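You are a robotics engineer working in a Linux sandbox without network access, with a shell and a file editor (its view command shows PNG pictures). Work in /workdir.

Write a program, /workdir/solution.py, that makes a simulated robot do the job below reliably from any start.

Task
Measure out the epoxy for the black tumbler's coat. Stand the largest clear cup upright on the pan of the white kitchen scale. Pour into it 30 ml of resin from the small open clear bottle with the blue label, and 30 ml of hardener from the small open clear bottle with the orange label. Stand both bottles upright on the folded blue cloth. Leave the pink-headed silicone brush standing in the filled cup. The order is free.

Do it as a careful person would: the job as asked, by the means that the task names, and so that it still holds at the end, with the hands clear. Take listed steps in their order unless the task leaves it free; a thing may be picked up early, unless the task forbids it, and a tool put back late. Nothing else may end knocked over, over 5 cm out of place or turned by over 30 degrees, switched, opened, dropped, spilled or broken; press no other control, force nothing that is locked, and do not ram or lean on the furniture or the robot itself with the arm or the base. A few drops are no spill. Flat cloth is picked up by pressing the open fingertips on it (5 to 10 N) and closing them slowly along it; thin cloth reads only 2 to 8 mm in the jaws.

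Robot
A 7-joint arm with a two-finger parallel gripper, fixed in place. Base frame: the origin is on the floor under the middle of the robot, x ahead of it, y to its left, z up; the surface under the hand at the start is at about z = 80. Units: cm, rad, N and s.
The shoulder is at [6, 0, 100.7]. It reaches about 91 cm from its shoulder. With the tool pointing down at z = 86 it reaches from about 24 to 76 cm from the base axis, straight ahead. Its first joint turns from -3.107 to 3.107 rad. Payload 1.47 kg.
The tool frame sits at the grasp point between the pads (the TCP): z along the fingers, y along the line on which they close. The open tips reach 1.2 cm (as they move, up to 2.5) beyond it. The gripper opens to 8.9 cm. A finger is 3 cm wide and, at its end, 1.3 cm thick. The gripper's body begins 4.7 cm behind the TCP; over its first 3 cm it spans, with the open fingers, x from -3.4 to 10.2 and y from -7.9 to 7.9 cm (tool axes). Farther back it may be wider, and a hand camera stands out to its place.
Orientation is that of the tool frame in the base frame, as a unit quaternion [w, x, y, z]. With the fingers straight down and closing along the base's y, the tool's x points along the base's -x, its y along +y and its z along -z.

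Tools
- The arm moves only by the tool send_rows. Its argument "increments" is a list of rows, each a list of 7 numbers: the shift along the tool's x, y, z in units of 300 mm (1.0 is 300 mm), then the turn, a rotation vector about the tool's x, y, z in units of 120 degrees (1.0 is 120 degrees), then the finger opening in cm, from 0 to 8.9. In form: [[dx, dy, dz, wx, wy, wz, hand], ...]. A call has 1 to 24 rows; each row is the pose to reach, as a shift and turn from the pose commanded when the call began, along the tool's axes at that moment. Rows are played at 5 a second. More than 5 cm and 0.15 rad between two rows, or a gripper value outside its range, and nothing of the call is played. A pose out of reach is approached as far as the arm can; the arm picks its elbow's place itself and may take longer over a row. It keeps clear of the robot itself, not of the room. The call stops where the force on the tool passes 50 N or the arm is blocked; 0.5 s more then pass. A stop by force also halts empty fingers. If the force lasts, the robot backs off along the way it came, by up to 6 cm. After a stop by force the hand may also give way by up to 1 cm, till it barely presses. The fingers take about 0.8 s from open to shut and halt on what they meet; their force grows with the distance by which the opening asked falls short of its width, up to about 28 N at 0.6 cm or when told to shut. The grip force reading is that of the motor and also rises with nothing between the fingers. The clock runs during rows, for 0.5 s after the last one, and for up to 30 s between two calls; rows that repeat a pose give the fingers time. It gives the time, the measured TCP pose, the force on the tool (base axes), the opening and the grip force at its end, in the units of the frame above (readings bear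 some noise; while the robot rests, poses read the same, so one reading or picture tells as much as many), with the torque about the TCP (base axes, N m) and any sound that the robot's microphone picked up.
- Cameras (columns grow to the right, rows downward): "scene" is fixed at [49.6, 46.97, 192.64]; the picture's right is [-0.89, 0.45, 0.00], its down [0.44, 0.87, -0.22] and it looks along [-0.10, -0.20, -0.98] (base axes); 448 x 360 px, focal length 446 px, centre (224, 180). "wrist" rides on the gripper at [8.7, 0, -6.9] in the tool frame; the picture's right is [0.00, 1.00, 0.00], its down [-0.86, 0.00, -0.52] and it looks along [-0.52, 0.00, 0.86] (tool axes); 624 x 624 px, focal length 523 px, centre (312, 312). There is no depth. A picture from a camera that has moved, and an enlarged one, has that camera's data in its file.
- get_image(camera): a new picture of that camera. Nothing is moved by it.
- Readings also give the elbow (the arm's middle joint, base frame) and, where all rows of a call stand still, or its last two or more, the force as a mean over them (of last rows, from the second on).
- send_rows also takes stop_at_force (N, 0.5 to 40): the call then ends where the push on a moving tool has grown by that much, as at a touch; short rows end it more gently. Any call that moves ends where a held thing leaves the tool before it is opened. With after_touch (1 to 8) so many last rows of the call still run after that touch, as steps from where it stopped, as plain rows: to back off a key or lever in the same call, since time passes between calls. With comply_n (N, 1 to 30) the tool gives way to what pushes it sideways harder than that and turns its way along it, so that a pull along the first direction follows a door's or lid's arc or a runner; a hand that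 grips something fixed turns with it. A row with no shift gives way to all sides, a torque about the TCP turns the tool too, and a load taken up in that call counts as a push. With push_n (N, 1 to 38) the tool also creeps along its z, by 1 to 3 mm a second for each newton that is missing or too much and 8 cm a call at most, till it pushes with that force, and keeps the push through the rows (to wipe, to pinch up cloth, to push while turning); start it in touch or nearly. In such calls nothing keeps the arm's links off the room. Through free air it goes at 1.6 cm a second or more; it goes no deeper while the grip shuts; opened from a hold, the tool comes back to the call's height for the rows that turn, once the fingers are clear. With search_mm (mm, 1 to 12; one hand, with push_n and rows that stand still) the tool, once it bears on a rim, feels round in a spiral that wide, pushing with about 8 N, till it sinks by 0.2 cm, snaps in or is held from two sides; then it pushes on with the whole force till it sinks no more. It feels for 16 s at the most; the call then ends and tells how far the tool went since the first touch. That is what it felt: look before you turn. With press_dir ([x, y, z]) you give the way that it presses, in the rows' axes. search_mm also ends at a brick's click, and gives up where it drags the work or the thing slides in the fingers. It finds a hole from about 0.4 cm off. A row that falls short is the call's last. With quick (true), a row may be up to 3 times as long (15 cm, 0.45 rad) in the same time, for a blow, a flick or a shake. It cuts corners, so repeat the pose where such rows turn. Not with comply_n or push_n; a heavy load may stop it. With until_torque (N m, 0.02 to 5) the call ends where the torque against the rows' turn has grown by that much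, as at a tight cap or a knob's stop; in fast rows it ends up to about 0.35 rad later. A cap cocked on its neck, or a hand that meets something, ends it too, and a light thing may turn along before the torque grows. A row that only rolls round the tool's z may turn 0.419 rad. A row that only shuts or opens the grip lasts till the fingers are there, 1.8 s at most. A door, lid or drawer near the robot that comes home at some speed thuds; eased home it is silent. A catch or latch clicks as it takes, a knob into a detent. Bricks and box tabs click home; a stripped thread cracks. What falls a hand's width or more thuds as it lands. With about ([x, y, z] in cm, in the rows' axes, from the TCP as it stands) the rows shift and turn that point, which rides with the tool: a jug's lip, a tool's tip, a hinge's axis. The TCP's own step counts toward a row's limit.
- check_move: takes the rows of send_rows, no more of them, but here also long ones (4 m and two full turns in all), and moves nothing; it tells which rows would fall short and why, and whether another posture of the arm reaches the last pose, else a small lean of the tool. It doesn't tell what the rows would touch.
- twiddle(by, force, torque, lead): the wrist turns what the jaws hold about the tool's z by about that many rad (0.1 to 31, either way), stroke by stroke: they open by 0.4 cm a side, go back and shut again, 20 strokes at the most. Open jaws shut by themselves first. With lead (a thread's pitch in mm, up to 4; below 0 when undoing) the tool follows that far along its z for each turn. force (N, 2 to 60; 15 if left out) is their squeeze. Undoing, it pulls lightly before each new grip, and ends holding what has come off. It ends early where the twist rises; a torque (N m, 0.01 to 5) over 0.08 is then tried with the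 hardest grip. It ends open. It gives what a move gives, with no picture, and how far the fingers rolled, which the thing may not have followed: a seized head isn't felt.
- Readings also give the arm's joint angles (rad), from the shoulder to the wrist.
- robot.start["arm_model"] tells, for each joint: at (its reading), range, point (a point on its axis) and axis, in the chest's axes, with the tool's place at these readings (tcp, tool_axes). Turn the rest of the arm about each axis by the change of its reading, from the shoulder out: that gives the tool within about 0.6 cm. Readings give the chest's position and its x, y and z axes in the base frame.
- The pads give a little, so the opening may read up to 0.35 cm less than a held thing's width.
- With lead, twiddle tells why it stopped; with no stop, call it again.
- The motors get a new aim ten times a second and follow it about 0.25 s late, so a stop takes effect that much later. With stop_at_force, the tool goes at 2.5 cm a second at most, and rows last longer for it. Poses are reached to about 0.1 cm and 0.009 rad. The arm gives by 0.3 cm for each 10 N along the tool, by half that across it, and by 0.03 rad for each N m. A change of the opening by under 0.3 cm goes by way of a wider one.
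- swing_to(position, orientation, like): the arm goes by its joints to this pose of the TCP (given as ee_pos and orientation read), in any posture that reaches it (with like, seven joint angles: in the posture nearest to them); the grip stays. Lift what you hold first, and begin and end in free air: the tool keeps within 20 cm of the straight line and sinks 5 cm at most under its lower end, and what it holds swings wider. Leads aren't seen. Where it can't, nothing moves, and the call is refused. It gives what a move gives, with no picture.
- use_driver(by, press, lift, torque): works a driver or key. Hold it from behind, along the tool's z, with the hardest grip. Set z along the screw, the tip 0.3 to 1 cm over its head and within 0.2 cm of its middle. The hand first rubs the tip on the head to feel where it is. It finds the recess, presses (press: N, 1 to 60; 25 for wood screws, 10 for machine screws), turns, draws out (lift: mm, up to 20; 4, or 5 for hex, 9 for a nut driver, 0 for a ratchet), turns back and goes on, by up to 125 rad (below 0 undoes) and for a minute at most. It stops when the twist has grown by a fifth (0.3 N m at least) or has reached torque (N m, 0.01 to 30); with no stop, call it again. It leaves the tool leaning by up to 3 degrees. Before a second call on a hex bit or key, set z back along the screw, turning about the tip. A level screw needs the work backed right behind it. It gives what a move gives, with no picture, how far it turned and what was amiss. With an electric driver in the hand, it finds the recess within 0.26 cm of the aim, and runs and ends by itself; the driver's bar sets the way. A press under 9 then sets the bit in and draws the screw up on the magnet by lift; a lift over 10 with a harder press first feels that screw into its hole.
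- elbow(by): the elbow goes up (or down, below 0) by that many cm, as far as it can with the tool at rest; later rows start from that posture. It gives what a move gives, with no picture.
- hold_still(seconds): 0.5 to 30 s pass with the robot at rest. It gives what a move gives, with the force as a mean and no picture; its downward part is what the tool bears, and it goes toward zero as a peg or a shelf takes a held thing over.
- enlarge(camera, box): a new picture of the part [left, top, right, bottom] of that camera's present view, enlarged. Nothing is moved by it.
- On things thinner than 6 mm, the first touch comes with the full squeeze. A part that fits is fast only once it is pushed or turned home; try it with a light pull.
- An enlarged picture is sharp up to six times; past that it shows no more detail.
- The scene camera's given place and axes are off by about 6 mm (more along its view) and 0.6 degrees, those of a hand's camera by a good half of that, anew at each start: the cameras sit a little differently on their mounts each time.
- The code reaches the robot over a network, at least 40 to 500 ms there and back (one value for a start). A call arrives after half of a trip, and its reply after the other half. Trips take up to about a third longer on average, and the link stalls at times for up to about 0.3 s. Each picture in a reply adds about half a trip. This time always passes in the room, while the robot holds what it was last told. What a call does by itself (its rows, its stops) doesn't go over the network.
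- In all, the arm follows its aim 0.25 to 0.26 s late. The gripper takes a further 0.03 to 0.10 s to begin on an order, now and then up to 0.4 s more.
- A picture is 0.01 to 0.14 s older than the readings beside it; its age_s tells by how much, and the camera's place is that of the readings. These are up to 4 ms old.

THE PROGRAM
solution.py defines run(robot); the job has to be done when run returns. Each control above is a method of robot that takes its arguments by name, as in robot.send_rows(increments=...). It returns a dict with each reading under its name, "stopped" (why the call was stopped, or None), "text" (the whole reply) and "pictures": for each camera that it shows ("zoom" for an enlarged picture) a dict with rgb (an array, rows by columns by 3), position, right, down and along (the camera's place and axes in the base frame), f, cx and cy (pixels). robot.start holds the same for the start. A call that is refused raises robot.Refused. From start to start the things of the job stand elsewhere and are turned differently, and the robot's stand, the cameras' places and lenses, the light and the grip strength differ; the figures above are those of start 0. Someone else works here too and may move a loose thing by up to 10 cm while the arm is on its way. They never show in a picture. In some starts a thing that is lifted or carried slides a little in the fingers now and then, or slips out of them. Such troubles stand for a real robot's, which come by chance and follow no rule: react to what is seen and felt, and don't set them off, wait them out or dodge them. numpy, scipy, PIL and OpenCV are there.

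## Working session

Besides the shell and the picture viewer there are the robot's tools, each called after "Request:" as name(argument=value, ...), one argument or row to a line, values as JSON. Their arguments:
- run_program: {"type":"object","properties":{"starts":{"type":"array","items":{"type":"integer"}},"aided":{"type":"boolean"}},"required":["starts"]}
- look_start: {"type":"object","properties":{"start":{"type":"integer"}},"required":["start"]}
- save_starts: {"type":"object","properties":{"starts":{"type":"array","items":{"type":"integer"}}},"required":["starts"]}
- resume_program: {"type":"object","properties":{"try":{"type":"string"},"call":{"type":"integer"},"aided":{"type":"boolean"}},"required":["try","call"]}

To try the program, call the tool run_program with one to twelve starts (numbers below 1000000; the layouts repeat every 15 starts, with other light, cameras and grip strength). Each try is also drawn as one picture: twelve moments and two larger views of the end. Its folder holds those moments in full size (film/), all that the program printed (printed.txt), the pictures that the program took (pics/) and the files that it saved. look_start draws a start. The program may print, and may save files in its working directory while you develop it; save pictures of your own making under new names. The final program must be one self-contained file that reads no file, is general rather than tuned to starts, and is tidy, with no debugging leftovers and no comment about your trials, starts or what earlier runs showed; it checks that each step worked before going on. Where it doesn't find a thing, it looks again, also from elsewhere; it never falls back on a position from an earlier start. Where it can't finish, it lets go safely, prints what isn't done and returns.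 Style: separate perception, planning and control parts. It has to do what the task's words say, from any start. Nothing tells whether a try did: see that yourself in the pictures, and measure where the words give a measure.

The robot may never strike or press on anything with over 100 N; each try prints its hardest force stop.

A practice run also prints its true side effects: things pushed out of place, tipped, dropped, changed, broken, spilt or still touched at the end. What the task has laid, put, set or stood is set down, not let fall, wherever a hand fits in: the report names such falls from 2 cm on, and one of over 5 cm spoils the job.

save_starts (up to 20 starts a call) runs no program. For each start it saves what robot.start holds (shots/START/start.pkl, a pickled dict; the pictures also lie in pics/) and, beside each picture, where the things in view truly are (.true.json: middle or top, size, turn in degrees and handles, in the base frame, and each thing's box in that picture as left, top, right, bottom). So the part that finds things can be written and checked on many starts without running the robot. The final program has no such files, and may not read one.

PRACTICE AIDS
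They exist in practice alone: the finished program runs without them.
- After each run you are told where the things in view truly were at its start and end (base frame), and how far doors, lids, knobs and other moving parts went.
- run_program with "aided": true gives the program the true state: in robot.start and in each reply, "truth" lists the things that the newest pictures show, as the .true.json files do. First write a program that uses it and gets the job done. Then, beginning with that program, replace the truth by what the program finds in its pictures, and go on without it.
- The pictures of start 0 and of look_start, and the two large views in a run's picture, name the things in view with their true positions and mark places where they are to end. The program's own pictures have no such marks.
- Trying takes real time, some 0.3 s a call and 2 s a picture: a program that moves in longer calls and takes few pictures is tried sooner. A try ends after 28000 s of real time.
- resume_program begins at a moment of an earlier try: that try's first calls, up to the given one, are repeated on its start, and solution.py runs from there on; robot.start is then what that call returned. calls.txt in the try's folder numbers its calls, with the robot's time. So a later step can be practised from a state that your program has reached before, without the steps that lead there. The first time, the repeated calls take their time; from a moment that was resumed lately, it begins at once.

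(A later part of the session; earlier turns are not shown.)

```bash
cd /workdir; cat dev/src/0_head.py dev/src/3_planning.py
```

```text
"""Measure 30 ml each of resin and hardener into the large cup on the kitchen scale.

The file has four parts: perception (pictures to places and readings), planning (places to
poses and paths), control (poses to robot calls) and the job, which ties them together.
Lengths are in cm and angles in rad; places are in the base frame unless a name says otherwise.
"""
from collections import namedtuple
from functools import lru_cache, partial
from itertools import product

import cv2
import numpy as np
from scipy.optimize import least_squares
from scipy.spatial.transform import Rotation

LABELS = {'resin': 'blue', 'hardener': 'orange'}
THINGS = ('scale', 'cloth', 'cup', 'resin', 'hardener', 'brush')

# Sizes of the things. Heights are counted from the surface that a thing stands on.
TABLE_Z = 80.0
PAN_Z = TABLE_Z + 1.8
BUTTON_Z = PAN_Z + 0.1
CLOTH_Z = TABLE_Z + 2.0
CupShape = namedtuple('CupShape', 'height rim floor')
LARGE_CUP = CupShape(9.0, 4.13, 3.25)
SMALL_CUP = CupShape(6.6, 3.02, 2.35)
CUP_FLOOR = 0.4
BOTTLE_HEIGHT, BOTTLE_RADIUS, SHOULDER_HEIGHT, LIP_RADIUS = 13.8, 2.6, 11.2, 1.17
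RING_HEIGHT, RING_INNER, RING_OUTER = 12.2, 1.12, 1.45
RING_EDGES = (0.14, 0.06, 0.30)  # over RING_HEIGHT: the outer edge, and the two ends of the hole
BRUSH_LENGTH, BRUSH_AXIS, HEAD_LENGTH, HEAD_WIDTH = 15.5, 0.5, 3.6, 1.9
CLOTH_SIDE = 15.5
SCALE_SIZE, SCALE_OFFSET = (17.0, 22.0), 1.8
DISPLAY_SIZE, BUTTON_RADIUS, BUTTON_OFFSET, PAN_OFFSET = (6.0, 2.4), 0.9, 5.5, 10.5

UP = np.array([0.0, 0.0, 1.0])
deg = np.radians

Pose = namedtuple('Pose', 'p R')


def level(angle):
    """The horizontal unit vector with this heading."""
    return np.array([np.cos(angle), np.sin(angle), 0.0])


def heading_of(vector):
    return float(np.arctan2(vector[1], vector[0]))


def at_height(place, z):
    return np.array([place[0], place[1], z], float)


def apart(a, b):
    """The horizontal distance between two places."""
    return float(np.hypot(a[0] - b[0], a[1] - b[1]))


def turn(vector):
    return Rotation.from_rotvec(vector).as_matrix()


def turn_between(a, b):
    """The rotation vector, in the axes of a, that takes the orientation a to b."""
    return Rotation.from_matrix(a.T @ b).as_rotvec()


# ======================================================================================
# Planning
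# ======================================================================================

SHOULDER = np.array([6.0, 0.0, 0.0])
CRUISE_Z = TABLE_Z + 25.0
CAMERA_DOWN = deg(59)
WIDE_OPEN = 8.9
BOTTLE_PITCH, BOTTLE_GRIP = deg(30), 7.5
BRUSH_GRIP, BRUSH_LEAN = 13.0, deg(28)
PAD_CORNER = np.array([-1.5, 0.0, 2.45])

# A way to take or leave a thing: the hand's pose there, the vector from it to where the hand
# waits, the opening of the fingers round the thing, and how awkward it is for the arm.
Approach = namedtuple('Approach', 'pose back opening cost')


def bearing(place):
    return heading_of(place - SHOULDER)


def hand_turn(heading, pitch):
    """The fingers point along the heading and this far below the horizon, with the camera above."""
    z = level(heading) * np.cos(pitch) - UP * np.sin(pitch)
    x = level(heading) * np.sin(pitch) + UP * np.cos(pitch)
    return np.column_stack([x, np.cross(z, x), z])


def hand_heading(pose):
    return heading_of(np.cross(UP, pose.R[:, 1]))


def hand_pitch(pose):
    return float(np.arctan2(-pose.R[2, 2], pose.R[2, 0]))


def swerve_of(pose):
    """How far the hand's heading is turned from the arm's."""
    return (hand_heading(pose) - bearing(pose.p) + np.pi) % (2 * np.pi) - np.pi


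def shifted(pose, vector):
    return Pose(pose.p + vector, pose.R)


def aloft(pose):
    return Pose(at_height(pose.p, max(pose.p[2], CRUISE_Z)), pose.R)


def line(start, end, step=3.5, swivel=0.12):
    """Poses along the straight line, no farther from each other than the step and the swivel."""
    vector = turn_between(start.R, end.R)
    count = int(np.ceil(max(np.linalg.norm(end.p - start.p) / step, np.linalg.norm(vector) / swivel, 1)))
    return [Pose(start.p + (end.p - start.p) * share, start.R @ turn(vector * share))
            for share in np.arange(1, count + 1) / count]


def view_pose(target, z, swerve=0.0, pitch=CAMERA_DOWN):
    """A pose within easy reach from which the camera looks down on the target."""
    heading = bearing(target) + swerve
    place = target - 6.0 * level(heading)
    reach = np.clip(apart(place, SHOULDER), 41, 70)
    return Pose(at_height(SHOULDER + reach * level(bearing(place)), z), hand_turn(heading, pitch))


def search_poses():
    """Views of the workplace: first one sweep over it, then its sides, its near and its far part."""
    rounds = [((85, 57, 29, 1), 52, 54), ((-27, 110), 52, 54), ((95, 71, 43, 15, -13), 42, 59),
              ((-10, 15, 40, 65, 90), 64, 48)]
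    return [[Pose(at_height(SHOULDER + reach * level(deg(angle)), TABLE_Z + 38), hand_turn(deg(angle), deg(pitch)))
             for angle in angles] for angles, reach, pitch in rounds]


def calibration_poses(scale):
    """Views of the scale's button from differently turned hands, near and far, in several parts of the picture."""
    poses = []
    for swerve, height, ahead, aside in ((-70, 24, 5, 0), (-35, 42, 12, 12), (0, 24, 6, 3), (35, 42, 12, -12),
                                         (70, 24, 0, 0)):
        heading = bearing(scale.place) + deg(swerve)
        target = button_of(scale) - ahead * level(heading) + aside * level(heading + np.pi / 2)
        poses.append(view_pose(target, TABLE_Z + height, deg(swerve)))
    return poses


def box_points(xs, ys, zs):
    return np.array(list(product(*(np.linspace(a, b, int(np.ceil((b - a) / 2.2)) + 1) for a, b in (xs, ys, zs)))))


@lru_cache(maxsize=None)
def hand_points(opening):
    """Points in the tool frame that fill the fingers, the gripper's body and the wrist."""
    gap = opening / 2
    fingers = [box_points((-1.5, 1.5), ys, (-4.7, 2.4)) for ys in ((gap, gap + 1.4), (-gap - 1.4, -gap))]
    return np.vstack(fingers + [box_points((-3.4, 10.2), (-7.9, 7.9), (-7.7, -4.7)),
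                                box_points((-7, 5), (-6, 6), (-19, -11)),
                                box_points((-9, -3), (-10, 10), (-28, -23))])


def room(points, obstacles):
    """The least distance from the points to the obstacles; below zero where they overlap."""
    least = np.inf
    for place, radius, top in obstacles:
        side, above = np.hypot(*(points[:, :2] - place[:2]).T) - radius, points[:, 2] - top
        least = min(least, np.where((side > 0) & (above > 0), np.hypot(side, above), np.maximum(side, above)).min())
    return least


def ranked(approaches, obstacles):
    """The approaches with the best first: room round the hand counts most, then ease."""
    def cost(approach):
        points = hand_points(approach.opening) @ approach.pose.R.T + approach.pose.p
        gap = room(np.vstack([points + approach.back * share for share in (0, 0.33, 0.67, 1)]), obstacles)
        return approach.cost + max(0.0, 3.0 - gap) ** 2
    return sorted(approaches, key=cost)


def rim_pinches(cup):
    """Pinches of the upright cup's wall at the rim, with the pads leaning as the wall does."""
    for swerve, pitch, side in product(range(-80, 81, 20), (65, 50, 80), (1, -1)):
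        heading = bearing(cup.place) + deg(swerve)
        place = cup.place + side * 3.9 * level(heading - np.pi / 2) - 0.5 * level(heading) + 8.6 * UP
        pose = Pose(place, turn(level(heading) * side * deg(5)) @ hand_turn(heading, deg(pitch)))
        yield Approach(pose, 7 * UP, 4.0, abs(swerve) / 50 + abs(pitch - 65) / 20)


def body_grasps(cup):
    """Grasps round the cup's body that come from the side and a little from above, once the cup is upright."""
    foot, R = cup_frame(cup)
    for roll, (pitch, height) in product((0, 10, -10, 20, -20), ((25, 6.2), (18, 5.8))):
        heading = (cup.heading if cup.tilt else bearing(cup.place)) + deg(roll)
        pose = Pose(foot + R @ (height * UP - 0.6 * level(heading)), R @ hand_turn(heading, deg(pitch)))
        yield Approach(pose, -7 * pose.R[:, 2], WIDE_OPEN, 8 + abs(roll) / 15 + abs(pitch - 25) / 10)


def cup_grasps(cup):
    """A lying cup is taken by its body; so is one that stands too far off for a pinch."""
    return [*([] if cup.tilt else rim_pinches(cup)), *body_grasps(cup)]


def cup_landings(cup, grasp, pan):
    """Ways to stand the cup, which was taken with this grasp, upright on the pan."""
    foot, R = cup_frame(cup)
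    hand = Pose(R.T @ (grasp.pose.p - foot), R.T @ grasp.pose.R)
    for swerve in range(-80, 81, 10):
        yaw = turn(UP * (bearing(pan) + deg(swerve) - hand_heading(hand)))
        pose = Pose(pan + yaw @ hand.p, yaw @ hand.R)
        if grasp.opening == WIDE_OPEN:
            yield Approach(pose, -7 * pose.R[:, 2], grasp.opening, abs(abs(swerve) - 40) / 30)
        else:
            yield Approach(pose, 7 * UP, grasp.opening, abs(deg(swerve) - swerve_of(grasp.pose)) + abs(swerve) / 100)


def side_cost(swerve, side):
    """A nearly level hand is best turned well aside, where the wrist is not stretched, and stays on its side."""
    return abs(abs(swerve) - 50) / 30 + (2.5 if swerve * side < 0 else 0)


def bottle_grasps(bottle, scale):
    """Grasps round the bottle's body, if possible from the side away from the scale."""
    side = np.sign(bearing(scale.place) - bearing(bottle.place))
    for swerve in (*range(-90, -29, 10), *range(30, 91, 10)):
        R = hand_turn(bearing(bottle.place) + deg(swerve), BOTTLE_PITCH)
        yield Approach(Pose(bottle.place + BOTTLE_GRIP * UP, R), -9 * R[:, 2], 7.6, side_cost(swerve, side))


def bottle_point(hold, height, forward=0.0):
    """The point of a held bottle at this height over its foot and this far before its axis, in the tool frame."""
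    return hold.point + np.array([forward, 0, height - RING_HEIGHT]) @ hand_turn(0, hold.pitch)


def bottle_landings(hold, cloth, side, taken):
    """Ways to stand the held bottle on the cloth; the first bottle leaves the nearer places free."""
    spots = [(k, 4.9 if k % 2 else 3.8, 0.0) for k in range(8)] + [(k, 6.5, 4.0) for k in range(1, 8, 2)]
    for (k, distance, edgy), swerve in product(spots, (*range(-80, -29, 10), *range(30, 81, 10))):
        offset = distance * level(cloth.heading + k * np.pi / 4)
        spot = cloth.place + offset
        if all(apart(spot, other) > 2 * BOTTLE_RADIUS + 1.2 for other in taken):
            R = hand_turn(bearing(spot) + deg(swerve), hold.pitch)
            far = offset @ level(bearing(spot) + deg(70)) * (-1 if taken else 1)
            yield Approach(Pose(spot - R @ bottle_point(hold, 0), R), -9 * R[:, 2], 7.6,
                           side_cost(swerve, side) + edgy - far / 4)


def pour_headings(scale, side):
    """Headings for pouring, best first. Near the scale's own, the hand's camera sees the display through the cup."""
    def cost(heading):
        swerve = np.degrees(heading - bearing(scale.place))
        return (abs(np.degrees(abs(heading - scale.heading)) - 25) / 10 + max(0, 27 - abs(swerve)) / 4
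                + (3 if swerve * side < 0 else 0))
    return sorted(bearing(scale.place) + deg([*range(-60, -19, 4), *range(20, 61, 4)]), key=cost)


class Spout(namedtuple('Spout', 'hold cup heading')):
    """Poses of the hand that tilt a held bottle forward over the cup. Tilts are in degrees."""

    REST = 9

    def pose(self, tilt, closer=0.0):
        """The lip comes in over the cup as the bottle tilts."""
        before = np.interp(tilt, (0, 30, 50, 65, 75), (9.0, 6.0, 3.5, 2.0, 1.5)) - closer
        above = np.interp(tilt, (0, 30, 50, 65, 78, 90), (16.0, 11.5, 7.5, 5.0, 3.4, 2.6)) - closer / 2
        lip = self.cup - before * level(self.heading) + (LARGE_CUP.height + above) * UP
        R = hand_turn(self.heading, self.hold.pitch + deg(tilt))
        return Pose(lip - R @ bottle_point(self.hold, BOTTLE_HEIGHT, LIP_RADIUS), R)

    def tilt_of(self, hand):
        return np.degrees(hand_pitch(hand) - self.hold.pitch)

    def path(self, hand, tilt):
        start = self.tilt_of(hand)
        return [self.pose(each) for each in np.linspace(start, tilt, int(abs(tilt - start) / 5) + 2)[1:]]

    def pulse(self, tilt):
        """One short pour, which ends at rest where the camera sees the display through the cup's wall."""
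        rest = tilt - self.REST
        return ([self.pose(tilt - less) for less in (6, 4, 2, *[0] * 11, 4)]
                + [self.pose(rest, closer) for closer in (0, 0.5, *[1.0] * 7)])


def brush_pinch(brush, pitch):
    """A pinch near the handle's end, with the pads' lowest corner level with the surface."""
    R = hand_turn(brush.heading, pitch)
    return Pose(brush.place - BRUSH_GRIP * level(brush.heading) - R @ PAD_CORNER, R)


def brush_grasps(brush, juts):
    """A flat hand gets the handle deep between its pads if that juts out over an edge. On a surface a steep hand
    holds better; it comes from over the head, to keep that in view."""
    flat, steep = (brush_pinch(brush, deg(pitch)) for pitch in (35, 72))
    return [Approach(flat, 6 * UP, 3.4, side_cost(np.degrees(swerve_of(flat)), 0) + (0 if juts else 9)),
            Approach(steep, 6 * UP + 3.5 * level(brush.heading), 3.4, 0.8)]


def brush_departure(brush, obstacles):
    """The sideways part of the brush's lift: head first, where that leads farther over the table and is free."""
    ahead = level(brush.heading)
    way = brush.place + np.outer(np.arange(-BRUSH_LENGTH, 7.1, 1.5), ahead)
    before, after = (apart(brush.place + (shift - BRUSH_GRIP) * ahead, SHOULDER) for shift in (0, 7))
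    return 7 * ahead if before < after < 66 and room(way, obstacles) > 2 else np.zeros(3)


def brush_headings(cup, side):
    """Headings that leave the brush leaning clear of the display, best first; the hand stays on its side."""
    return bearing(cup) + np.copysign(1, side) * deg([70, 90, 50, 110, -70, -90, -50, -110])


def brush_route(hold, cup, heading):
    """The held brush comes level over the cup, where the camera sees past it. Its tip goes in over the rim and down
    to the cup's floor, while the brush rises to its lean."""
    poses = []
    for height, lean in ((CRUISE_Z - PAN_Z - 1.5, np.pi / 2), (LARGE_CUP.height + 2.5, BRUSH_LEAN + deg(22)),
                         (5.5, BRUSH_LEAN + deg(8)), (CUP_FLOOR + 1.8, BRUSH_LEAN), (CUP_FLOOR + 0.3, BRUSH_LEAN)):
        R = hand_turn(heading, hold.pitch + np.pi / 2 - lean)
        poses.append(Pose(cup + 1.9 * level(heading) + height * UP - R @ hold.point, R))
    return poses


class Dose:
    """Chooses the tilt, in degrees, of each short pour, and learns from the scale at which tilt the flow begins."""

    FLOW, DEGREES_PER_GRAM, EARLIEST_ONSET = 0.75, 0.15, 84.0

    def __init__(self, grams):
        self.target, self.tare, self.poured = grams, None, 0
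        self.onset, self.flowing = self.EARLIEST_ONSET, False
        self.unseen = 0.0  # grams that may be in the cup although the scale does not show them yet

    def begin(self, shown):
        """Start from this reading with a bottle that is taken anew, and so with care."""
        self.tare = shown if self.tare is None else self.tare
        self.poured, self.unseen = shown - self.tare, 0.0
        self.onset, self.flowing = min(self.onset, self.EARLIEST_ONSET), False

    @property
    def missing(self):
        return self.target - self.poured

    @property
    def done(self):
        return self.missing < 0.7

    @property
    def overdone(self):
        return self.missing < -0.12 * self.target

    @property
    def portion(self):
        """The grams that the next pour is to give."""
        rest = self.missing - self.unseen
        return max(rest, 1.0) if rest <= 3.5 else min(12 if self.flowing else 7, 0.65 * rest)

    def excess(self, grams):
        """How far past the onset a pour must go to give these grams: the level sinks, and the lip acts as a weir."""
        return self.DEGREES_PER_GRAM * (self.poured + self.unseen + grams / 2) + (grams / self.FLOW) ** (2 / 3)

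    def next_tilt(self):
        return self.onset + self.excess(self.portion)

    def learn(self, tilt, shown):
        """Take in the reading after a pour. The first low one may lag behind, and the one after it may count two
        pours, so neither tells of the onset."""
        grams = shown - self.tare - self.poured
        short = grams < 0.4 * self.portion
        if short == (self.unseen > 0):
            error = tilt - self.excess(max(grams, 0.3)) - self.onset
            self.onset += min(error * (0.7 if self.flowing else 1), 1.5 if self.missing > 12 else 0.9)
        self.unseen = min(self.unseen + self.portion, self.missing) - grams if short else 0.0
        self.flowing = self.flowing or grams > 2
        self.poured += grams

    def distrust(self, degrees):
        """The bottle's tilt may be this much more than it is taken to be."""
        self.onset -= degrees
        self.flowing = False
```

```bash
cd /workdir; cat dev/src/4_control.py dev/src/5_job.py
```

```text
# ======================================================================================
# Control
# ======================================================================================

MAX_ROWS = 24


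class Setback(Exception):
    """A step did not go as it should."""


class Missing(Setback):
    """A search of the whole workplace did not show a thing."""


class Arm:
    """Moves the hand through poses in the base frame."""

    def __init__(self, robot):
        self.robot, self.reply, self.order = robot, robot.start, WIDE_OPEN

    @property
    def pose(self):
        w, x, y, z = self.reply['orientation']
        return Pose(np.array(self.reply['ee_pos'], float), Rotation.from_quat([x, y, z, w]).as_matrix())

    @property
    def opening(self):
        return self.reply['opening']

    def rows(self, poses):
        now = self.pose
        return [[*map(float, (pose.p - now.p) @ now.R / 30), *map(float, turn_between(now.R, pose.R) / deg(120)),
                 float(self.order)] for pose in poses]

    def reaches(self, poses):
        return not self.robot.check_move(increments=self.rows(poses)).get('would fall short')

    def follow(self, waypoints, step=4.5):
        """Go through the waypoints along straight lines, by five steps a second."""
        poses = [pose for start, end in zip([self.pose, *waypoints], waypoints) for pose in line(start, end, step)]
        for first in range(0, len(poses), MAX_ROWS):
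            part = poses[first:first + MAX_ROWS]
            self.reply = self.robot.send_rows(increments=self.rows(part))
            if self.reply['stopped']:
                raise Setback(self.reply['stopped'])
            if np.linalg.norm(self.pose.p - part[-1].p) > 1.5:
                raise Setback('the arm fell short of its aim')

    def move(self, *waypoints, step=3.5):
        self.follow(waypoints, step)

    def settle(self, pose, step=3.5):
        """Move to a pose, and make up for what the arm misses it by."""
        self.move(pose, step=step)
        if np.linalg.norm(self.pose.p - pose.p) > 0.15:
            self.move(pose)

    def above(self, pose):
        """A pose clear of all things: straight over this one or, where that is out of reach, nearer to the arm."""
        for inward in (0, 3, 6, 9):
            high = shifted(aloft(pose), -inward * level(bearing(pose.p)))
            if apart(high.p, SHOULDER) < 60 or self.reaches([high]):
                break
        return high

    def rise(self):
        """Go up clear of all things; a hand that is pitched past the vertical comes back on the way."""
        pose = self.pose
        if pose.p[2] < CRUISE_Z - 1.5:
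            past = hand_pitch(pose) > deg(90)
            self.move(self.above(Pose(pose.p, hand_turn(hand_heading(pose), deg(75))) if past else pose))

    def unwind(self):
        """Turn the hand about the vertical, away from the end of the wrist's travel."""
        roll = self.reply['joint angles'][6]
        if abs(roll) > 2.3:
            self.move(Pose(self.pose.p, turn(UP * np.sign(roll) * np.pi / 2) @ self.pose.R))

    def raise_elbow(self):
        """Undo the elbow's drift to the side."""
        if abs(self.reply['joint angles'][2]) > 0.45:
            try:
                self.reply = self.robot.elbow(by=30)
            except self.robot.Refused:
                pass

    def travel(self, pose):
        """Go high over the table to above a pose, with the elbow up."""
        self.rise()
        self.raise_elbow()
        self.move(aloft(pose))
        self.raise_elbow()

    def swing(self, pose):
        """Take the empty hand to a pose high over the table, with the elbow up and the wrist unwound."""
        self.rise()
        x, y, z, w = map(float, Rotation.from_matrix(pose.R).as_quat())
        try:
            self.reply = self.robot.swing_to(position=[*map(float, pose.p)], orientation=[w, x, y, z],
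                                             like=[bearing(pose.p), 0, 0, 1.5, 0, 1.2, 0])
        except self.robot.Refused:
            self.unwind()
            self.move(pose)
        if self.reply['stopped']:
            raise Setback(self.reply['stopped'])
        self.raise_elbow()

    def grip(self, opening):
        self.order = opening
        self.reply = self.robot.send_rows(increments=[[0, 0, 0, 0, 0, 0, float(opening)]] * 2)

    def lower_to_touch(self, z, force=3.0):
        """Go down until something bears, slowly near the height z, where that should be. Tells if it did."""
        now = self.pose
        heights = [*np.arange(now.p[2], z + 0.8, -0.45)[1:], *np.arange(min(now.p[2], z + 0.8), z - 0.9, -0.15)[1:]]
        for first in range(0, len(heights), MAX_ROWS):
            poses = [Pose(at_height(now.p, height), now.R) for height in heights[first:first + MAX_ROWS]]
            self.reply = self.robot.send_rows(increments=self.rows(poses), stop_at_force=force)
            if self.reply['stopped']:
                return True
        return False

    def wait(self, seconds):
        self.reply = self.robot.hold_still(seconds=seconds)

    def picture(self, camera='wrist'):
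        return self.robot.get_image(camera=camera)['pictures'][camera]


# ======================================================================================
# The job
# ======================================================================================

# The weight of 30 ml of each part; resin is the denser one.
GRAMS = {'resin': 31.0, 'hardener': 30.0}
# The least and the most that the opening reads in each grasp.
ON_RIM, ON_CUP, ON_BOTTLE, ON_HANDLE = (0.3, 1.8), (7.1, 8.2), (4.6, 5.7), (0.45, 1.5)


class Job:
    def __init__(self, robot):
        self.arm, self.world = Arm(robot), World()
        self.doses = {name: Dose(grams) for name, grams in GRAMS.items()}
        self.view, self.viewed_from, self.seen = None, None, set()
        self.held, self.grasp, self.widths, self.bias = None, None, None, None
        self.doubted = {}
        self.prepared, self.handle_juts = False, True
        self.weight_without_brush = None

    # ---- looking

    def snap(self):
        self.view, self.viewed_from = View(self.arm.picture(), self.world.mount), self.arm.pose

    def look(self, *names):
        """Take a picture and find the named things in it, or all; gives the names of those seen."""
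        self.snap()
        self.seen = self.world.update(self.view, names or [name for name in THINGS if name != self.held])
        if not names:
            self.world.note_small_cups(self.view)
        return self.seen

    def go_look(self, pose):
        if np.linalg.norm(pose.p - self.arm.pose.p) > 1 or np.linalg.norm(turn_between(pose.R, self.arm.pose.R)) > 0.05:
            self.arm.swing(pose)
        if self.arm.order < WIDE_OPEN:
            self.arm.grip(WIDE_OPEN)
        return self.look()

    def search(self, names):
        """Sweep over the workplace until these things have been seen."""
        self.world.lost = set(names)
        for poses in search_poses():
            for pose in poses:
                self.go_look(pose)
            if not self.world.lost:
                break

    def glimpse(self, name):
        """Look for a thing round its last place, from above and from aside; tells if it was seen well."""
        if name not in self.world.things:
            return False
        for height, swerve in ((26, 0), (38, 0), (28, 40), (28, -40)):
            target = self.middle_of(name)
            if name in self.go_look(view_pose(target, TABLE_Z + height + (6 if name == 'cloth' else 0), deg(swerve))):
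                if apart(self.middle_of(name), target) < 5:
                    return True
        return False

    def middle_of(self, name):
        place, heading = self.world.things[name][:2]
        return place - level(heading) * {'scale': PAN_OFFSET * 0.7, 'brush': BRUSH_LENGTH / 2}.get(name, 0)

    def locate(self, name):
        """Where a thing is now."""
        if not self.glimpse(name):
            self.search([name])
            if not self.glimpse(name):
                raise Missing(f'the {name} is not to be seen')
        return self.world.things[name]

    def doubt(self, name, place):
        """Break off to look for a thing afresh, unless that was done before and showed it in this very place."""
        if apart(self.doubted.get(name, SHOULDER), place) > 1:
            self.doubted[name] = place
            raise Setback(f'the {name} is not where it was')

    def calibrate(self):
        """Find how the hand's camera sits on its mount by viewing the scale from several sides."""
        for _ in range(2):
            looks = []
            for pose in calibration_poses(self.locate('scale')):
                self.arm.swing(pose)
                if self.look('scale'):
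                    looks.append((self.view, self.world.things['scale']))
            mount = fit_mount(looks) if len(looks) >= 3 else None
            if mount is not None:
                self.world.mount = mount
                return

    def prepare(self):
        self.search(THINGS)
        self.calibrate()
        self.locate('cloth')
        self.world.align_scene(View(self.arm.robot.start['pictures']['scene']))
        self.prepared = True

    def weigh(self):
        """Read the scale in the last picture, or else from other sides."""
        for swerve in (30, -30, 60, -60, None):
            grams = read_display(self.view, self.world.things['scale'])
            if grams is not None or swerve is None:
                return grams
            self.go_look(view_pose(display_of(self.world.things['scale']), CRUISE_Z, deg(swerve)))

    # ---- taking and leaving

    def choose(self, approaches, name):
        """The best of the approaches that the arm can make from where it is."""
        self.arm.raise_elbow()
        for approach in ranked(approaches, self.world.obstacles(but=name)):
            waiting = shifted(approach.pose, approach.back)
            if self.arm.reaches([aloft(waiting), waiting, approach.pose, aloft(approach.pose)]):
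                return approach
        raise Setback(f'the arm finds no way with the {name}')

    def drift(self, name, expected):
        """Look whether a thing is still where it was; gives the small correction that the picture shows."""
        if not self.look(name):
            self.doubt(name, expected.place)
        now = self.world.things[name]
        if apart(now.place, expected.place) > 1.5 or abs(np.sin(now.heading - expected.heading)) > 0.1:
            raise Setback(f'the {name} has been moved')
        return now.place - expected.place

    def reach_for(self, name, approaches):
        """Bring the open fingers to just before a thing, checking on the way that it stays put."""
        sighting = self.locate(name)
        approach = self.choose(approaches(sighting), name)
        self.grasp, self.arm.order = approach, approach.opening
        waiting = shifted(approach.pose, approach.back)
        self.arm.travel(waiting)
        correction = self.drift(name, sighting)
        for pose, step in ((waiting, 3.5), (shifted(approach.pose, 0.6 * approach.back), 1.5)):
            self.arm.settle(shifted(pose, correction), step)
            correction = self.drift(name, sighting)
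        return approach._replace(pose=shifted(approach.pose, correction))

    def take(self, name, approach, widths):
        """Shut the fingers on a thing."""
        self.held, self.grasp, self.widths = name, approach._replace(pose=self.arm.pose), widths
        self.arm.grip(0)
        self.check_grip()

    def has_grip(self):
        return self.widths[0] < self.arm.opening < self.widths[1]

    def check_grip(self):
        if not self.has_grip():
            raise Setback(f'the {self.held} is not in the fingers')

    def lift(self, aside=np.zeros(3)):
        self.arm.move(shifted(self.arm.pose, 2 * UP), step=1.0)
        self.check_grip()
        clear = shifted(self.arm.pose, aside + 7 * UP)
        self.arm.move(clear, self.arm.above(clear), step=2.5)
        self.arm.unwind()
        self.check_grip()

    def set_down(self, approach, force=3.0):
        """Lower the held thing from above until it bears, let go and back away."""
        self.arm.settle(shifted(approach.pose, 2.5 * UP), step=2.5)
        self.check_grip()
        if not self.arm.lower_to_touch(approach.pose.p[2], force):
            raise Setback(f'nothing bears the {self.held}')
        self.let_go(approach)

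    def let_go(self, approach):
        self.arm.grip(approach.opening)
        self.held = None
        self.arm.move(shifted(self.arm.pose, approach.back), step=2.0)
        self.arm.rise()

    def make_safe(self):
        """Put what is still held back where it was taken, and lift the hand clear."""
        if self.held:
            self.arm.wait(0.5)
            if self.has_grip():
                self.arm.rise()
                as_taken = turn(UP * (hand_heading(self.arm.pose) - hand_heading(self.grasp.pose))) @ self.grasp.pose.R
                self.arm.move(Pose(self.arm.pose.p, as_taken))
                self.arm.travel(self.grasp.pose)
                self.arm.move(shifted(self.grasp.pose, 4 * UP))
                self.arm.lower_to_touch(self.grasp.pose.p[2])
            self.let_go(self.grasp)
        elif self.grasp and np.linalg.norm(self.arm.pose.p - self.grasp.pose.p) < 0.9 * np.linalg.norm(self.grasp.back):
            self.arm.move(shifted(self.grasp.pose, self.grasp.back), step=2.0)
        self.arm.rise()

    # ---- the cup

    def cup_is_on_pan(self):
        pan = self.locate('scale').place
        cup = self.world.things.get('cup')
        if cup and apart(cup.place, pan) < 3.5 and 'cup' not in self.seen:
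            cup = self.locate('cup')
        return cup is not None and apart(cup.place, pan) < 3.5 and not cup.tilt

    def check_scale(self):
        """Look at the scale past the held cup."""
        scale = self.world.things['scale']
        for pitch in (82, 92):
            self.arm.move(view_pose(display_of(scale), CRUISE_Z + 3, 0.0, deg(pitch)))
            self.check_grip()
            if self.look('scale') or display_text(self.view, scale)[1] > 0.6:
                return
        self.doubt('scale', scale.place)

    def move_cup(self):
        approach = self.reach_for('cup', cup_grasps)
        cup = self.world.things['cup']
        self.arm.settle(approach.pose, step=1.5)
        self.world.cup_may_lie = True
        self.take('cup', approach, ON_CUP if approach.opening == WIDE_OPEN else ON_RIM)
        self.lift()
        self.check_scale()
        pan = self.world.things['scale'].place
        landing = self.choose(cup_landings(cup, approach, pan), 'cup')
        self.arm.travel(landing.pose)
        self.world.things['cup'] = Sighting(pan, 0.0, 0.0)
        self.set_down(landing)

    # ---- the bottles

    def bottle_is_on_cloth(self, name):
        return self.world.lies_on('cloth', self.locate(name).place, margin=BOTTLE_RADIUS - 1)

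    def bottle_hold(self, hold):
        """How the bottle sits in the hand, after any slide that the last picture shows."""
        seen = held_bottle(self.view, LABELS[self.held], self.viewed_from)
        if seen is None or np.linalg.norm(seen.point - hold.point) < 0.2:
            return hold
        self.doses[self.held].distrust(1.5 + max(0.0, np.degrees(seen.pitch - hold.pitch)))
        return seen

    def take_bottle(self, name):
        approach = self.reach_for(name, partial(bottle_grasps, scale=self.world.things['scale']))
        self.arm.settle(approach.pose, step=1.5)
        self.take(name, approach, ON_BOTTLE)
        self.snap()
        hand = self.arm.pose
        seen = held_bottle(self.view, LABELS[name], hand)
        ring = seen.point if seen else (self.world.things[name].place + RING_HEIGHT * UP - hand.p) @ hand.R * [1, 0, 1]
        self.lift()
        return Hold(ring, hand_pitch(hand))

    def choose_spout(self, hold):
        self.arm.raise_elbow()
        for heading in pour_headings(self.world.things['scale'], swerve_of(self.arm.pose))[:12]:
            spout = Spout(hold, self.world.things['cup'].place, heading)
            if self.arm.reaches([aloft(spout.pose(0)), *map(spout.pose, (0, 30, 65, 105))]):
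                return spout
        raise Setback('the arm cannot pour there')

    def sees_cup_from(self, spout):
        """Look at the cup past the held bottle, if need be with the bottle tilted out of the way."""
        for tilt in (0, 20):
            self.arm.move(spout.pose(tilt))
            self.check_grip()
            if self.look('cup'):
                return self.world.things['cup'].place[2] == PAN_Z
        return False

    def come_to_cup(self, hold):
        """Bring the bottle beside the cup, and check both once more."""
        for _ in range(4):
            spout = self.choose_spout(hold)
            self.arm.travel(spout.pose(0))
            if not self.sees_cup_from(spout):
                raise Setback('the cup is not on the scale')
            if not held_bottle(self.view, LABELS[self.held], self.viewed_from):
                self.doubt(self.held, spout.cup)
            hold, cup = self.bottle_hold(hold), self.world.things['cup'].place
            if apart(cup, spout.cup) < 1.5:
                return Spout(hold, cup, spout.heading)
        raise Setback('the cup keeps moving')

    def read_tilted(self, spout, before):
        """Read the scale while the bottle rests just short of pouring, or else from farther back."""
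        rest = spout.tilt_of(self.arm.pose)
        for tilt in (rest, rest - 5, 58, 48, 38, 25):
            if tilt < rest:
                self.arm.follow(spout.path(self.arm.pose, tilt))
            self.snap()
            shown = read_display(self.view, self.world.things['scale'])
            if shown is not None and before - 3 <= shown <= before + 60:
                return shown
        raise Setback('the scale cannot be read')

    def read_settled(self, spout, before):
        """Read the scale until it shows the same twice running."""
        readings = [self.read_tilted(spout, before)]
        while len(readings) < 2 or readings[-1] != readings[-2] and len(readings) < 5:
            self.arm.wait(1.5)
            readings.append(self.read_tilted(spout, before))
        return readings[-1]

    def pour(self, dose, hold):
        """Pour in short tilts, reading the scale after each, until the dose is in the cup."""
        spout = self.come_to_cup(hold)
        try:
            for tilt in (22, 44, 66):
                self.arm.follow(spout.path(self.arm.pose, tilt))
                self.arm.raise_elbow()
            self.snap()
            for _ in range(20):
                spout = spout._replace(hold=self.bottle_hold(spout.hold))
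                tilt = dose.next_tilt()
                if dose.done or tilt > 115:
                    break
                if abs(tilt - spout.REST - spout.tilt_of(self.arm.pose)) > 3.5:
                    self.arm.follow(spout.path(self.arm.pose, tilt - spout.REST))
                if not self.arm.reaches(spout.pulse(tilt)):
                    raise Setback('the arm cannot tilt the bottle far enough')
                self.arm.follow(spout.pulse(tilt))
                self.check_grip()
                dose.learn(tilt, self.read_settled(spout, dose.tare + dose.poured))
        finally:
            self.arm.follow(spout.path(self.arm.pose, 0))
        return spout.hold

    def stand_on_cloth(self, hold, cloth):
        name, side = self.held, swerve_of(self.arm.pose)
        taken = [other.place for key, other in self.world.things.items()
                 if key in LABELS and key != name and self.world.lies_on('cloth', other.place, -2)]
        self.snap()
        hold = self.bottle_hold(hold)
        self.arm.rise()
        landing = self.choose(bottle_landings(hold, cloth, side, taken), name)
        self.arm.travel(landing.pose)
        if shows_cloth_moved(View(self.arm.picture('scene'), self.world.scene_mount), cloth):
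            self.doubt('cloth', cloth.place)
        self.world.things[name] = Sighting(landing.pose.p + landing.pose.R @ bottle_point(hold, 0), 0.0, 0.0)
        self.set_down(landing)

    def use_bottle(self, name):
        """Pour what is still missing from a bottle and stand it on the cloth."""
        dose, cloth = self.doses[name], self.locate('cloth')
        if not dose.done:
            if not self.cup_is_on_pan():
                self.move_cup()
                if not self.cup_is_on_pan():
                    raise Setback('the cup is not on the scale')
            shown = self.weigh()
            if shown is None:
                raise Setback('the scale cannot be read')
            dose.begin(shown)
        hold = self.take_bottle(name)
        if not dose.done:
            hold = self.pour(dose, hold)
        self.stand_on_cloth(hold, cloth)

    # ---- the brush

    def brush_is_in_cup(self):
        if self.weight_without_brush is None:
            return False
        cup = self.locate('cup')
        if shows_pink(self.view, cup.place + 2 * UP, LARGE_CUP.floor):
            return True
        self.locate('scale')
        return (self.weigh() or 0) > self.weight_without_brush + 3

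    def brush_hold(self, hold):
        """The brush's tip and slant in the hand, after any slip since this hold that the last picture shows."""
        head, along = held_head(self.view, self.arm.pose), hand_turn(0, hold.pitch)[0]
        if head is None:
            raise Setback('the brush has turned in the fingers')
        if self.bias is None:
            self.bias = head - (hold.point - HEAD_LENGTH * along)
        head, pinch = head - self.bias, hold.point - BRUSH_GRIP * along
        along = (head - pinch) / np.linalg.norm(head - pinch)
        return Hold(head + HEAD_LENGTH * along, float(np.arctan2(along[0], along[2])))

    def take_brush(self):
        """Pinch the handle as deep as the pads can go: past the table's edge, if the handle juts out over it."""
        approach = self.reach_for('brush', partial(brush_grasps, juts=self.handle_juts))
        self.arm.settle(shifted(approach.pose, 1.2 * UP), step=1.5)
        self.arm.lower_to_touch(approach.pose.p[2] - 0.5)
        if self.handle_juts and self.arm.pose.p[2] > approach.pose.p[2] - 0.3:
            self.handle_juts = False
            raise Setback('the brush does not jut out over an edge')
        self.take('brush', approach, ON_HANDLE)
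        hand, brush = self.arm.pose, self.world.things['brush']
        hold = Hold((brush.place + BRUSH_AXIS * UP - hand.p) @ hand.R * [1, 0, 1], hand_pitch(hand))
        self.bias = None
        self.snap()
        self.brush_hold(hold)
        self.lift(brush_departure(brush, self.world.obstacles(but='brush')))
        return hold

    def choose_brush_heading(self, hold, cup):
        self.arm.raise_elbow()
        for heading in brush_headings(cup, swerve_of(self.arm.pose)):
            if self.arm.reaches(brush_route(hold, cup, heading)):
                return heading
        raise Setback('the arm finds no way with the brush')

    def move_brush(self):
        self.locate('scale')
        self.weight_without_brush = self.weigh() or np.inf
        hold, cup = self.take_brush(), self.world.things['cup']
        heading = self.choose_brush_heading(hold, cup.place)
        self.arm.travel(brush_route(hold, cup.place, heading)[0])
        cup = cup.place + self.drift('cup', cup)
        self.arm.settle(brush_route(self.brush_hold(hold), cup, heading)[1])
        self.snap()
        *way, landing = brush_route(self.brush_hold(hold), cup, heading)[1:]
        self.arm.move(*way, step=1.5)
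        self.arm.lower_to_touch(landing.p[2], 2.0)
        self.let_go(Approach(landing, -4 * landing.R[:, 2], 2.8, 0.0))

    # ---- the whole

    def steps(self):
        """What is to be done, how to tell that it is, and how to do it."""
        yield 'find the things', lambda: self.prepared, self.prepare
        yield 'stand the cup on the scale', self.cup_is_on_pan, self.move_cup
        for name, dose in self.doses.items():
            yield (f'pour the {name} and stand its bottle on the cloth',
                   lambda name=name, dose=dose: dose.done and self.bottle_is_on_cloth(name),
                   partial(self.use_bottle, name))
        yield 'stand the brush in the cup', self.brush_is_in_cup, self.move_brush

    def achieve(self, is_done, do=None, tries=8):
        """Repeat a step until it is seen to be done; tells if it is."""
        while tries >= 0:
            try:
                self.make_safe()
                if is_done():
                    return True
                if tries:
                    do()
            except (Setback, self.arm.robot.Refused, ValueError, LookupError, cv2.error) as setback:
                print(f'Setback: {setback}')
                if isinstance(setback, Missing):
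                    tries = min(tries, 2)
            tries -= 1
        return False

    def work(self):
        """Do the job and look it over; gives what is not done. Without the first two steps, no other makes sense."""
        steps = list(self.steps())
        for number, (_, is_done, do) in enumerate(steps):
            if not self.achieve(is_done, do) and number < 2:
                return [aim for aim, _, _ in steps[number:]]
        return ([aim for aim, is_done, _ in steps if not self.achieve(is_done, tries=0)]
                + [f'pour no more than 30 ml of {name}' for name, dose in self.doses.items() if dose.overdone])


def run(robot):
    job = Job(robot)
    undone = job.work()
    print('Poured: ' + ', '.join(f'{dose.poured} g of {name}' for name, dose in job.doses.items()))
    print('Not done: ' + '; '.join(undone) if undone else 'Done.')
```

```bash
cd /workdir; cat runs/045_start4/printed.txt | cut -c1-300 | head -40; sed -n 40,56p runs/045_start4/calls.txt | cut -c1-260; ls runs/045_start4/film
```

```text
find the things True
Setback: the cup is not in the fingers
Setback: the arm fell short of its aim
Setback: the arm finds no way with the cup
Setback: the arm finds no way with the cup
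Setback: the arm finds no way with the cup
Setback: the arm finds no way with the cup
Setback: the arm finds no way with the cup
Setback: the arm finds no way with the cup
stand the cup on the scale False
0 took with pitch 35 depth 1.02 laid at [67.02 16.92 80.  ] turned 11
1 Setback the brush does not jut out over an edge
2 took with pitch 72 depth -0.03 laid at [73.88 14.41 80.  ] turned -9
Setback: the arm finds no way with the brush
Setback: the arm finds no way with the brush
Setback: the brush is not where it was
Setback: the arm finds no way with the brush
Setback: the arm finds no way with the brush
Setback: the brush has turned in the fingers
Setback: the arm finds no way with the brush
Setback: the arm finds no way with the brush
stand the brush in the cup False pitch 72
40 78.2 s get_image
41 80.1 s send_rows
42 81.0 s send_rows
43 82.6 s send_rows
44 83.7 s send_rows
45 84.0 s check_move
46 86.3 s send_rows
47 87.6 s hold_still
48 89.1 s send_rows
49 90.5 s send_rows
50 93.7 s swing_to
51 95.1 s elbow
52 96.8 s send_rows
53 97.1 s get_image
54 113.0 s swing_to
55 113.3 s get_image
56 126.0 s swing_to
00_0s.png
01_42s.png
02_68s.png
03_126s.png
04_184s.png
05_284s.png
06_392s.png
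07_579s.png
08_727s.png
09_1009s.png
10_1201s.png
11_1381s.png
```

View /workdir/runs/045_start4/film.png

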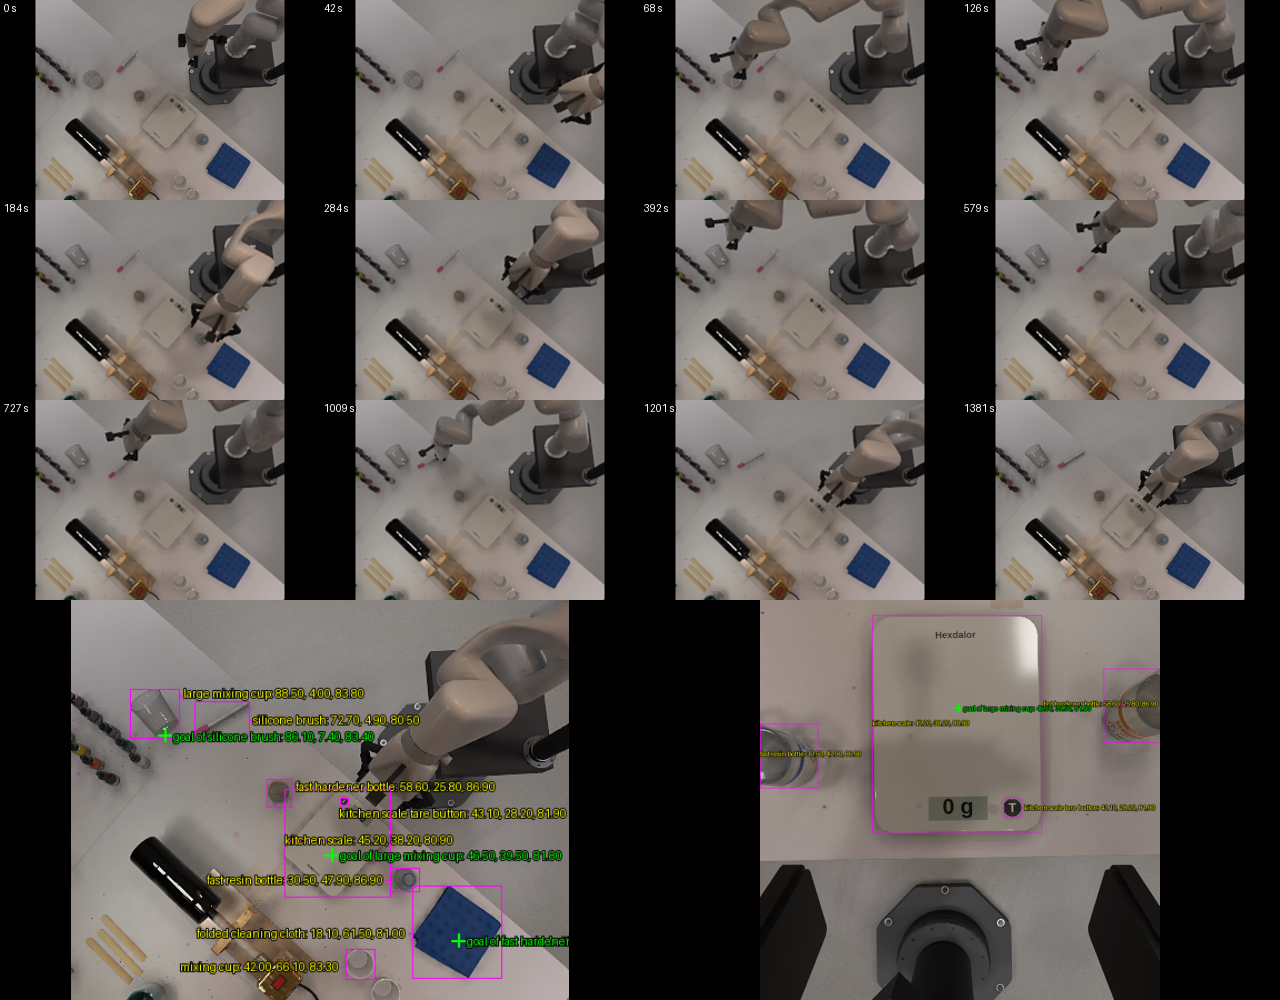

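```bash
cd /workdir; for r in runs/045_start{1,9,12,14,306}; do echo == $r; cat $r/printed.txt | cut -c1-200; done; cat dev/exp8.py; ls dev
```

```text
== runs/045_start1
find the things True
stand the cup on the scale True
0 took with pitch 35 depth 1.04 laid at [76.38  5.72 80.  ] turned -8
1 Setback the brush does not jut out over an edge
2 Setback stopped in row 2: the held thing left the tool; the commanded pose is now the measured one
stand the brush in the cup True pitch 72
== runs/045_start9
find the things True
stand the cup on the scale True
0 took with pitch 35 depth 0.95 laid at [80.16  9.84 80.  ] turned -7
1 Setback the brush does not jut out over an edge
2 took with pitch 72 depth -0.05 laid at [84.54  8.85 80.  ] turned -10
stand the brush in the cup True pitch 72
== runs/045_start12
find the things True
stand the cup on the scale True
0 took with pitch 35 depth 0.84 laid at [65.09  4.93 80.  ] turned -7
1 Setback the brush does not jut out over an edge
2 took with pitch 72 depth -0.03 laid at [64.95 12.44 80.  ] turned 19
stand the brush in the cup True pitch 72
== runs/045_start14
find the things True
stand the cup on the scale True
0 took with pitch 35 depth 0.48 laid at [66.6  11.88 80.  ] turned 23
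1 Setback the brush does not jut out over an edge
2 took with pitch 72 depth -0.01 laid at [71.35  3.31 80.  ] turned -52
Setback: the brush is not where it was
stand the brush in the cup True pitch 72
== runs/045_start306
find the things True
Setback: the cup has been moved
stand the cup on the scale True
0 took with pitch 35 depth 0.43 laid at [62.57 11.05 80.  ] turned 12
1 Setback the brush does not jut out over an edge
2 took with pitch 72 depth -0.04 laid at [61.79 10.59 80.  ] turned 29
stand the brush in the cup True pitch 72
def _run(robot):
    job=Job(robot); a=job.arm
    steps=list(job.steps())
    for k in (0,1): print(steps[k][0],job.achieve(*steps[k][1:]))
    rng=np.random.default_rng(int(abs(robot.start['ee_pos'][0]*1000+robot.start['ee_pos'][1]*77)))
    b0=job.locate('brush'); mid0=job.middle_of('brush'); h0=b0.heading
    for cycle in range(3):
        try:
            job.make_safe()
            hold=job.take_brush(); hand=job.grasp.pose; b=job.world.things['brush']
            for _ in range(500):
                mid=mid0+rng.uniform(2,10)*level(h0)+rng.uniform(-8,8)*level(h0-np.pi/2)
                h=h0+deg(rng.uniform(-1,1)*(25,40,70)[cycle])
                tip=mid+7.75*level(h); way=tip-np.outer(np.arange(-2,22,1.5),level(h))
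                if room(way,job.world.obstacles(but='brush'))<6 or any(job.world.lies_on('scale',w,-3) for w in way): continue
                yaw=turn(UP*(h-b.heading)); pose=Pose(tip+yaw@(hand.p-b.place),yaw@hand.R)
                pose=Pose(at_height(pose.p,max(pose.p[2],TABLE_Z-(pose.R@PAD_CORNER)[2])),pose.R)
                if hold.pitch<1 and abs(swerve_of(pose))<deg(25): continue
                if a.reaches([aloft(pose),pose]): break
            else: print('no place'); pose=hand; tip=b.place; h=b.heading
            a.travel(pose); a.move(shifted(pose,2*UP)); a.lower_to_touch(pose.p[2])
            job.let_go(Approach(pose,6*UP,3.4,0)); job.world.things['brush']=Sighting(at_height(tip,TABLE_Z),h,0.3)
            print(cycle,'took with pitch %.0f'%np.degrees(hold.pitch),'depth %.2f'%(TABLE_Z-(hand.p+hand.R@PAD_CORNER)[2]),'laid at',tip,'turned %.0f'%np.degrees(h-h0))
        except Setback as e: print(cycle,'Setback',e)
    print(steps[4][0],job.achieve(*steps[4][1:]), 'pitch %.0f'%np.degrees(hand_pitch(job.grasp.pose)))
bp.py
build.py
collect.py
data
e1.py
e2.py
e3.py
e4.py
e5.py
e6.py
e7.py
e8.py
ed.py
exp1.py
exp2.py
exp3.py
exp4.py
exp5.py
exp6.py
exp7.py
exp8.py
fin.py
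final_a.py
inks.pkl
kin.py
lg.sh
lib0.py
lint.py
log.py
nopour.py
pourpics.py
sheet.py
simdose.py
src
src_final_a
src_v024
src_v034
sum.sh
t1.py
t2.py
t3.py
t4.py
t5.py
to.py
tp.py
tr.py
tr2.py
tr3.py
tr4.py
tr5.py
ts.py
util.py
```

```bash
cd /workdir; ls runs | wc -l; ls runs | cut -d_ -f1 | sort | uniq -c | tr '\n' ' '; echo; for r in runs/*; do if [ -f $r/printed.txt ]; then m=$(grep -iE "not in the fingers|left the tool|turned in" $r/printed.txt | sed -E 's/Setback:? //; s/stopped in row [0-9]+: the held thing left the tool.*/LEFT/; s/ is not in the fingers//' | tr '\n' ',' | cut -c1-100); if [ -n "$m" ]; then echo "$(basename $r): $m | $(tail -1 $r/printed.txt | cut -c1-50)"; fi; fi; done
```

```text
185
      1 003       1 004       1 005       1 006       2 007       1 008       1 009      10 010       2 011       8 012       4 013       1 014       1 015       1 016       1 017       4 018       8 019       1 020       8 021       1 022       1 023      12 024       1 025       1 026       1 027       8 028       8 029       8 030       2 031       1 032       1 033      12 034       1 035       1 036       1 037      12 038      12 039      12 040       6 041       8 042       6 043       6 044       6 045 
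012_start18: the brush, | Done.
013_start40: LEFT, | Done.
019_start40: LEFT, | Done.
019_start48: LEFT,the brush, | Not done: pour the hardener and stand its bottle o
024_start65: LEFT, | Not done: stand the cup on the scale; pour the res
024_start67: LEFT, | Done.
024_start68: LEFT, | Not done: pour the hardener and stand its bottle o
034_start96: LEFT,LEFT, | Not done: pour the resin and stand its bottle on t
038_start200: LEFT,LEFT, | Done.
038_start205: LEFT,LEFT,LEFT, | Done.
039_start306: the brush, | Done.
039_start309: LEFT, | Done.
040_start313: the brush,LEFT, | Not done: stand the brush in the cup
040_start418: LEFT, | Done.
041_start200: LEFT, | stand the brush in the cup True
043_start12: 1 LEFT, | stand the brush in the cup True pitch 35
043_start205: 0 LEFT, | stand the brush in the cup True pitch 55
043_start3: 2 the brush, | stand the brush in the cup True pitch 35
044_start1: 1 LEFT, | stand the brush in the cup False pitch 35
044_start200: 0 LEFT,LEFT, | stand the brush in the cup True pitch 35
044_start306: 3 LEFT, | stand the brush in the cup True pitch 35
044_start7: 3 the brush, | stand the brush in the cup True pitch 72
045_start1: 2 LEFT, | stand the brush in the cup True pitch 72
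045_start4: the cup,the brush has turned in the fingers, | stand the brush in the cup False pitch 72
```

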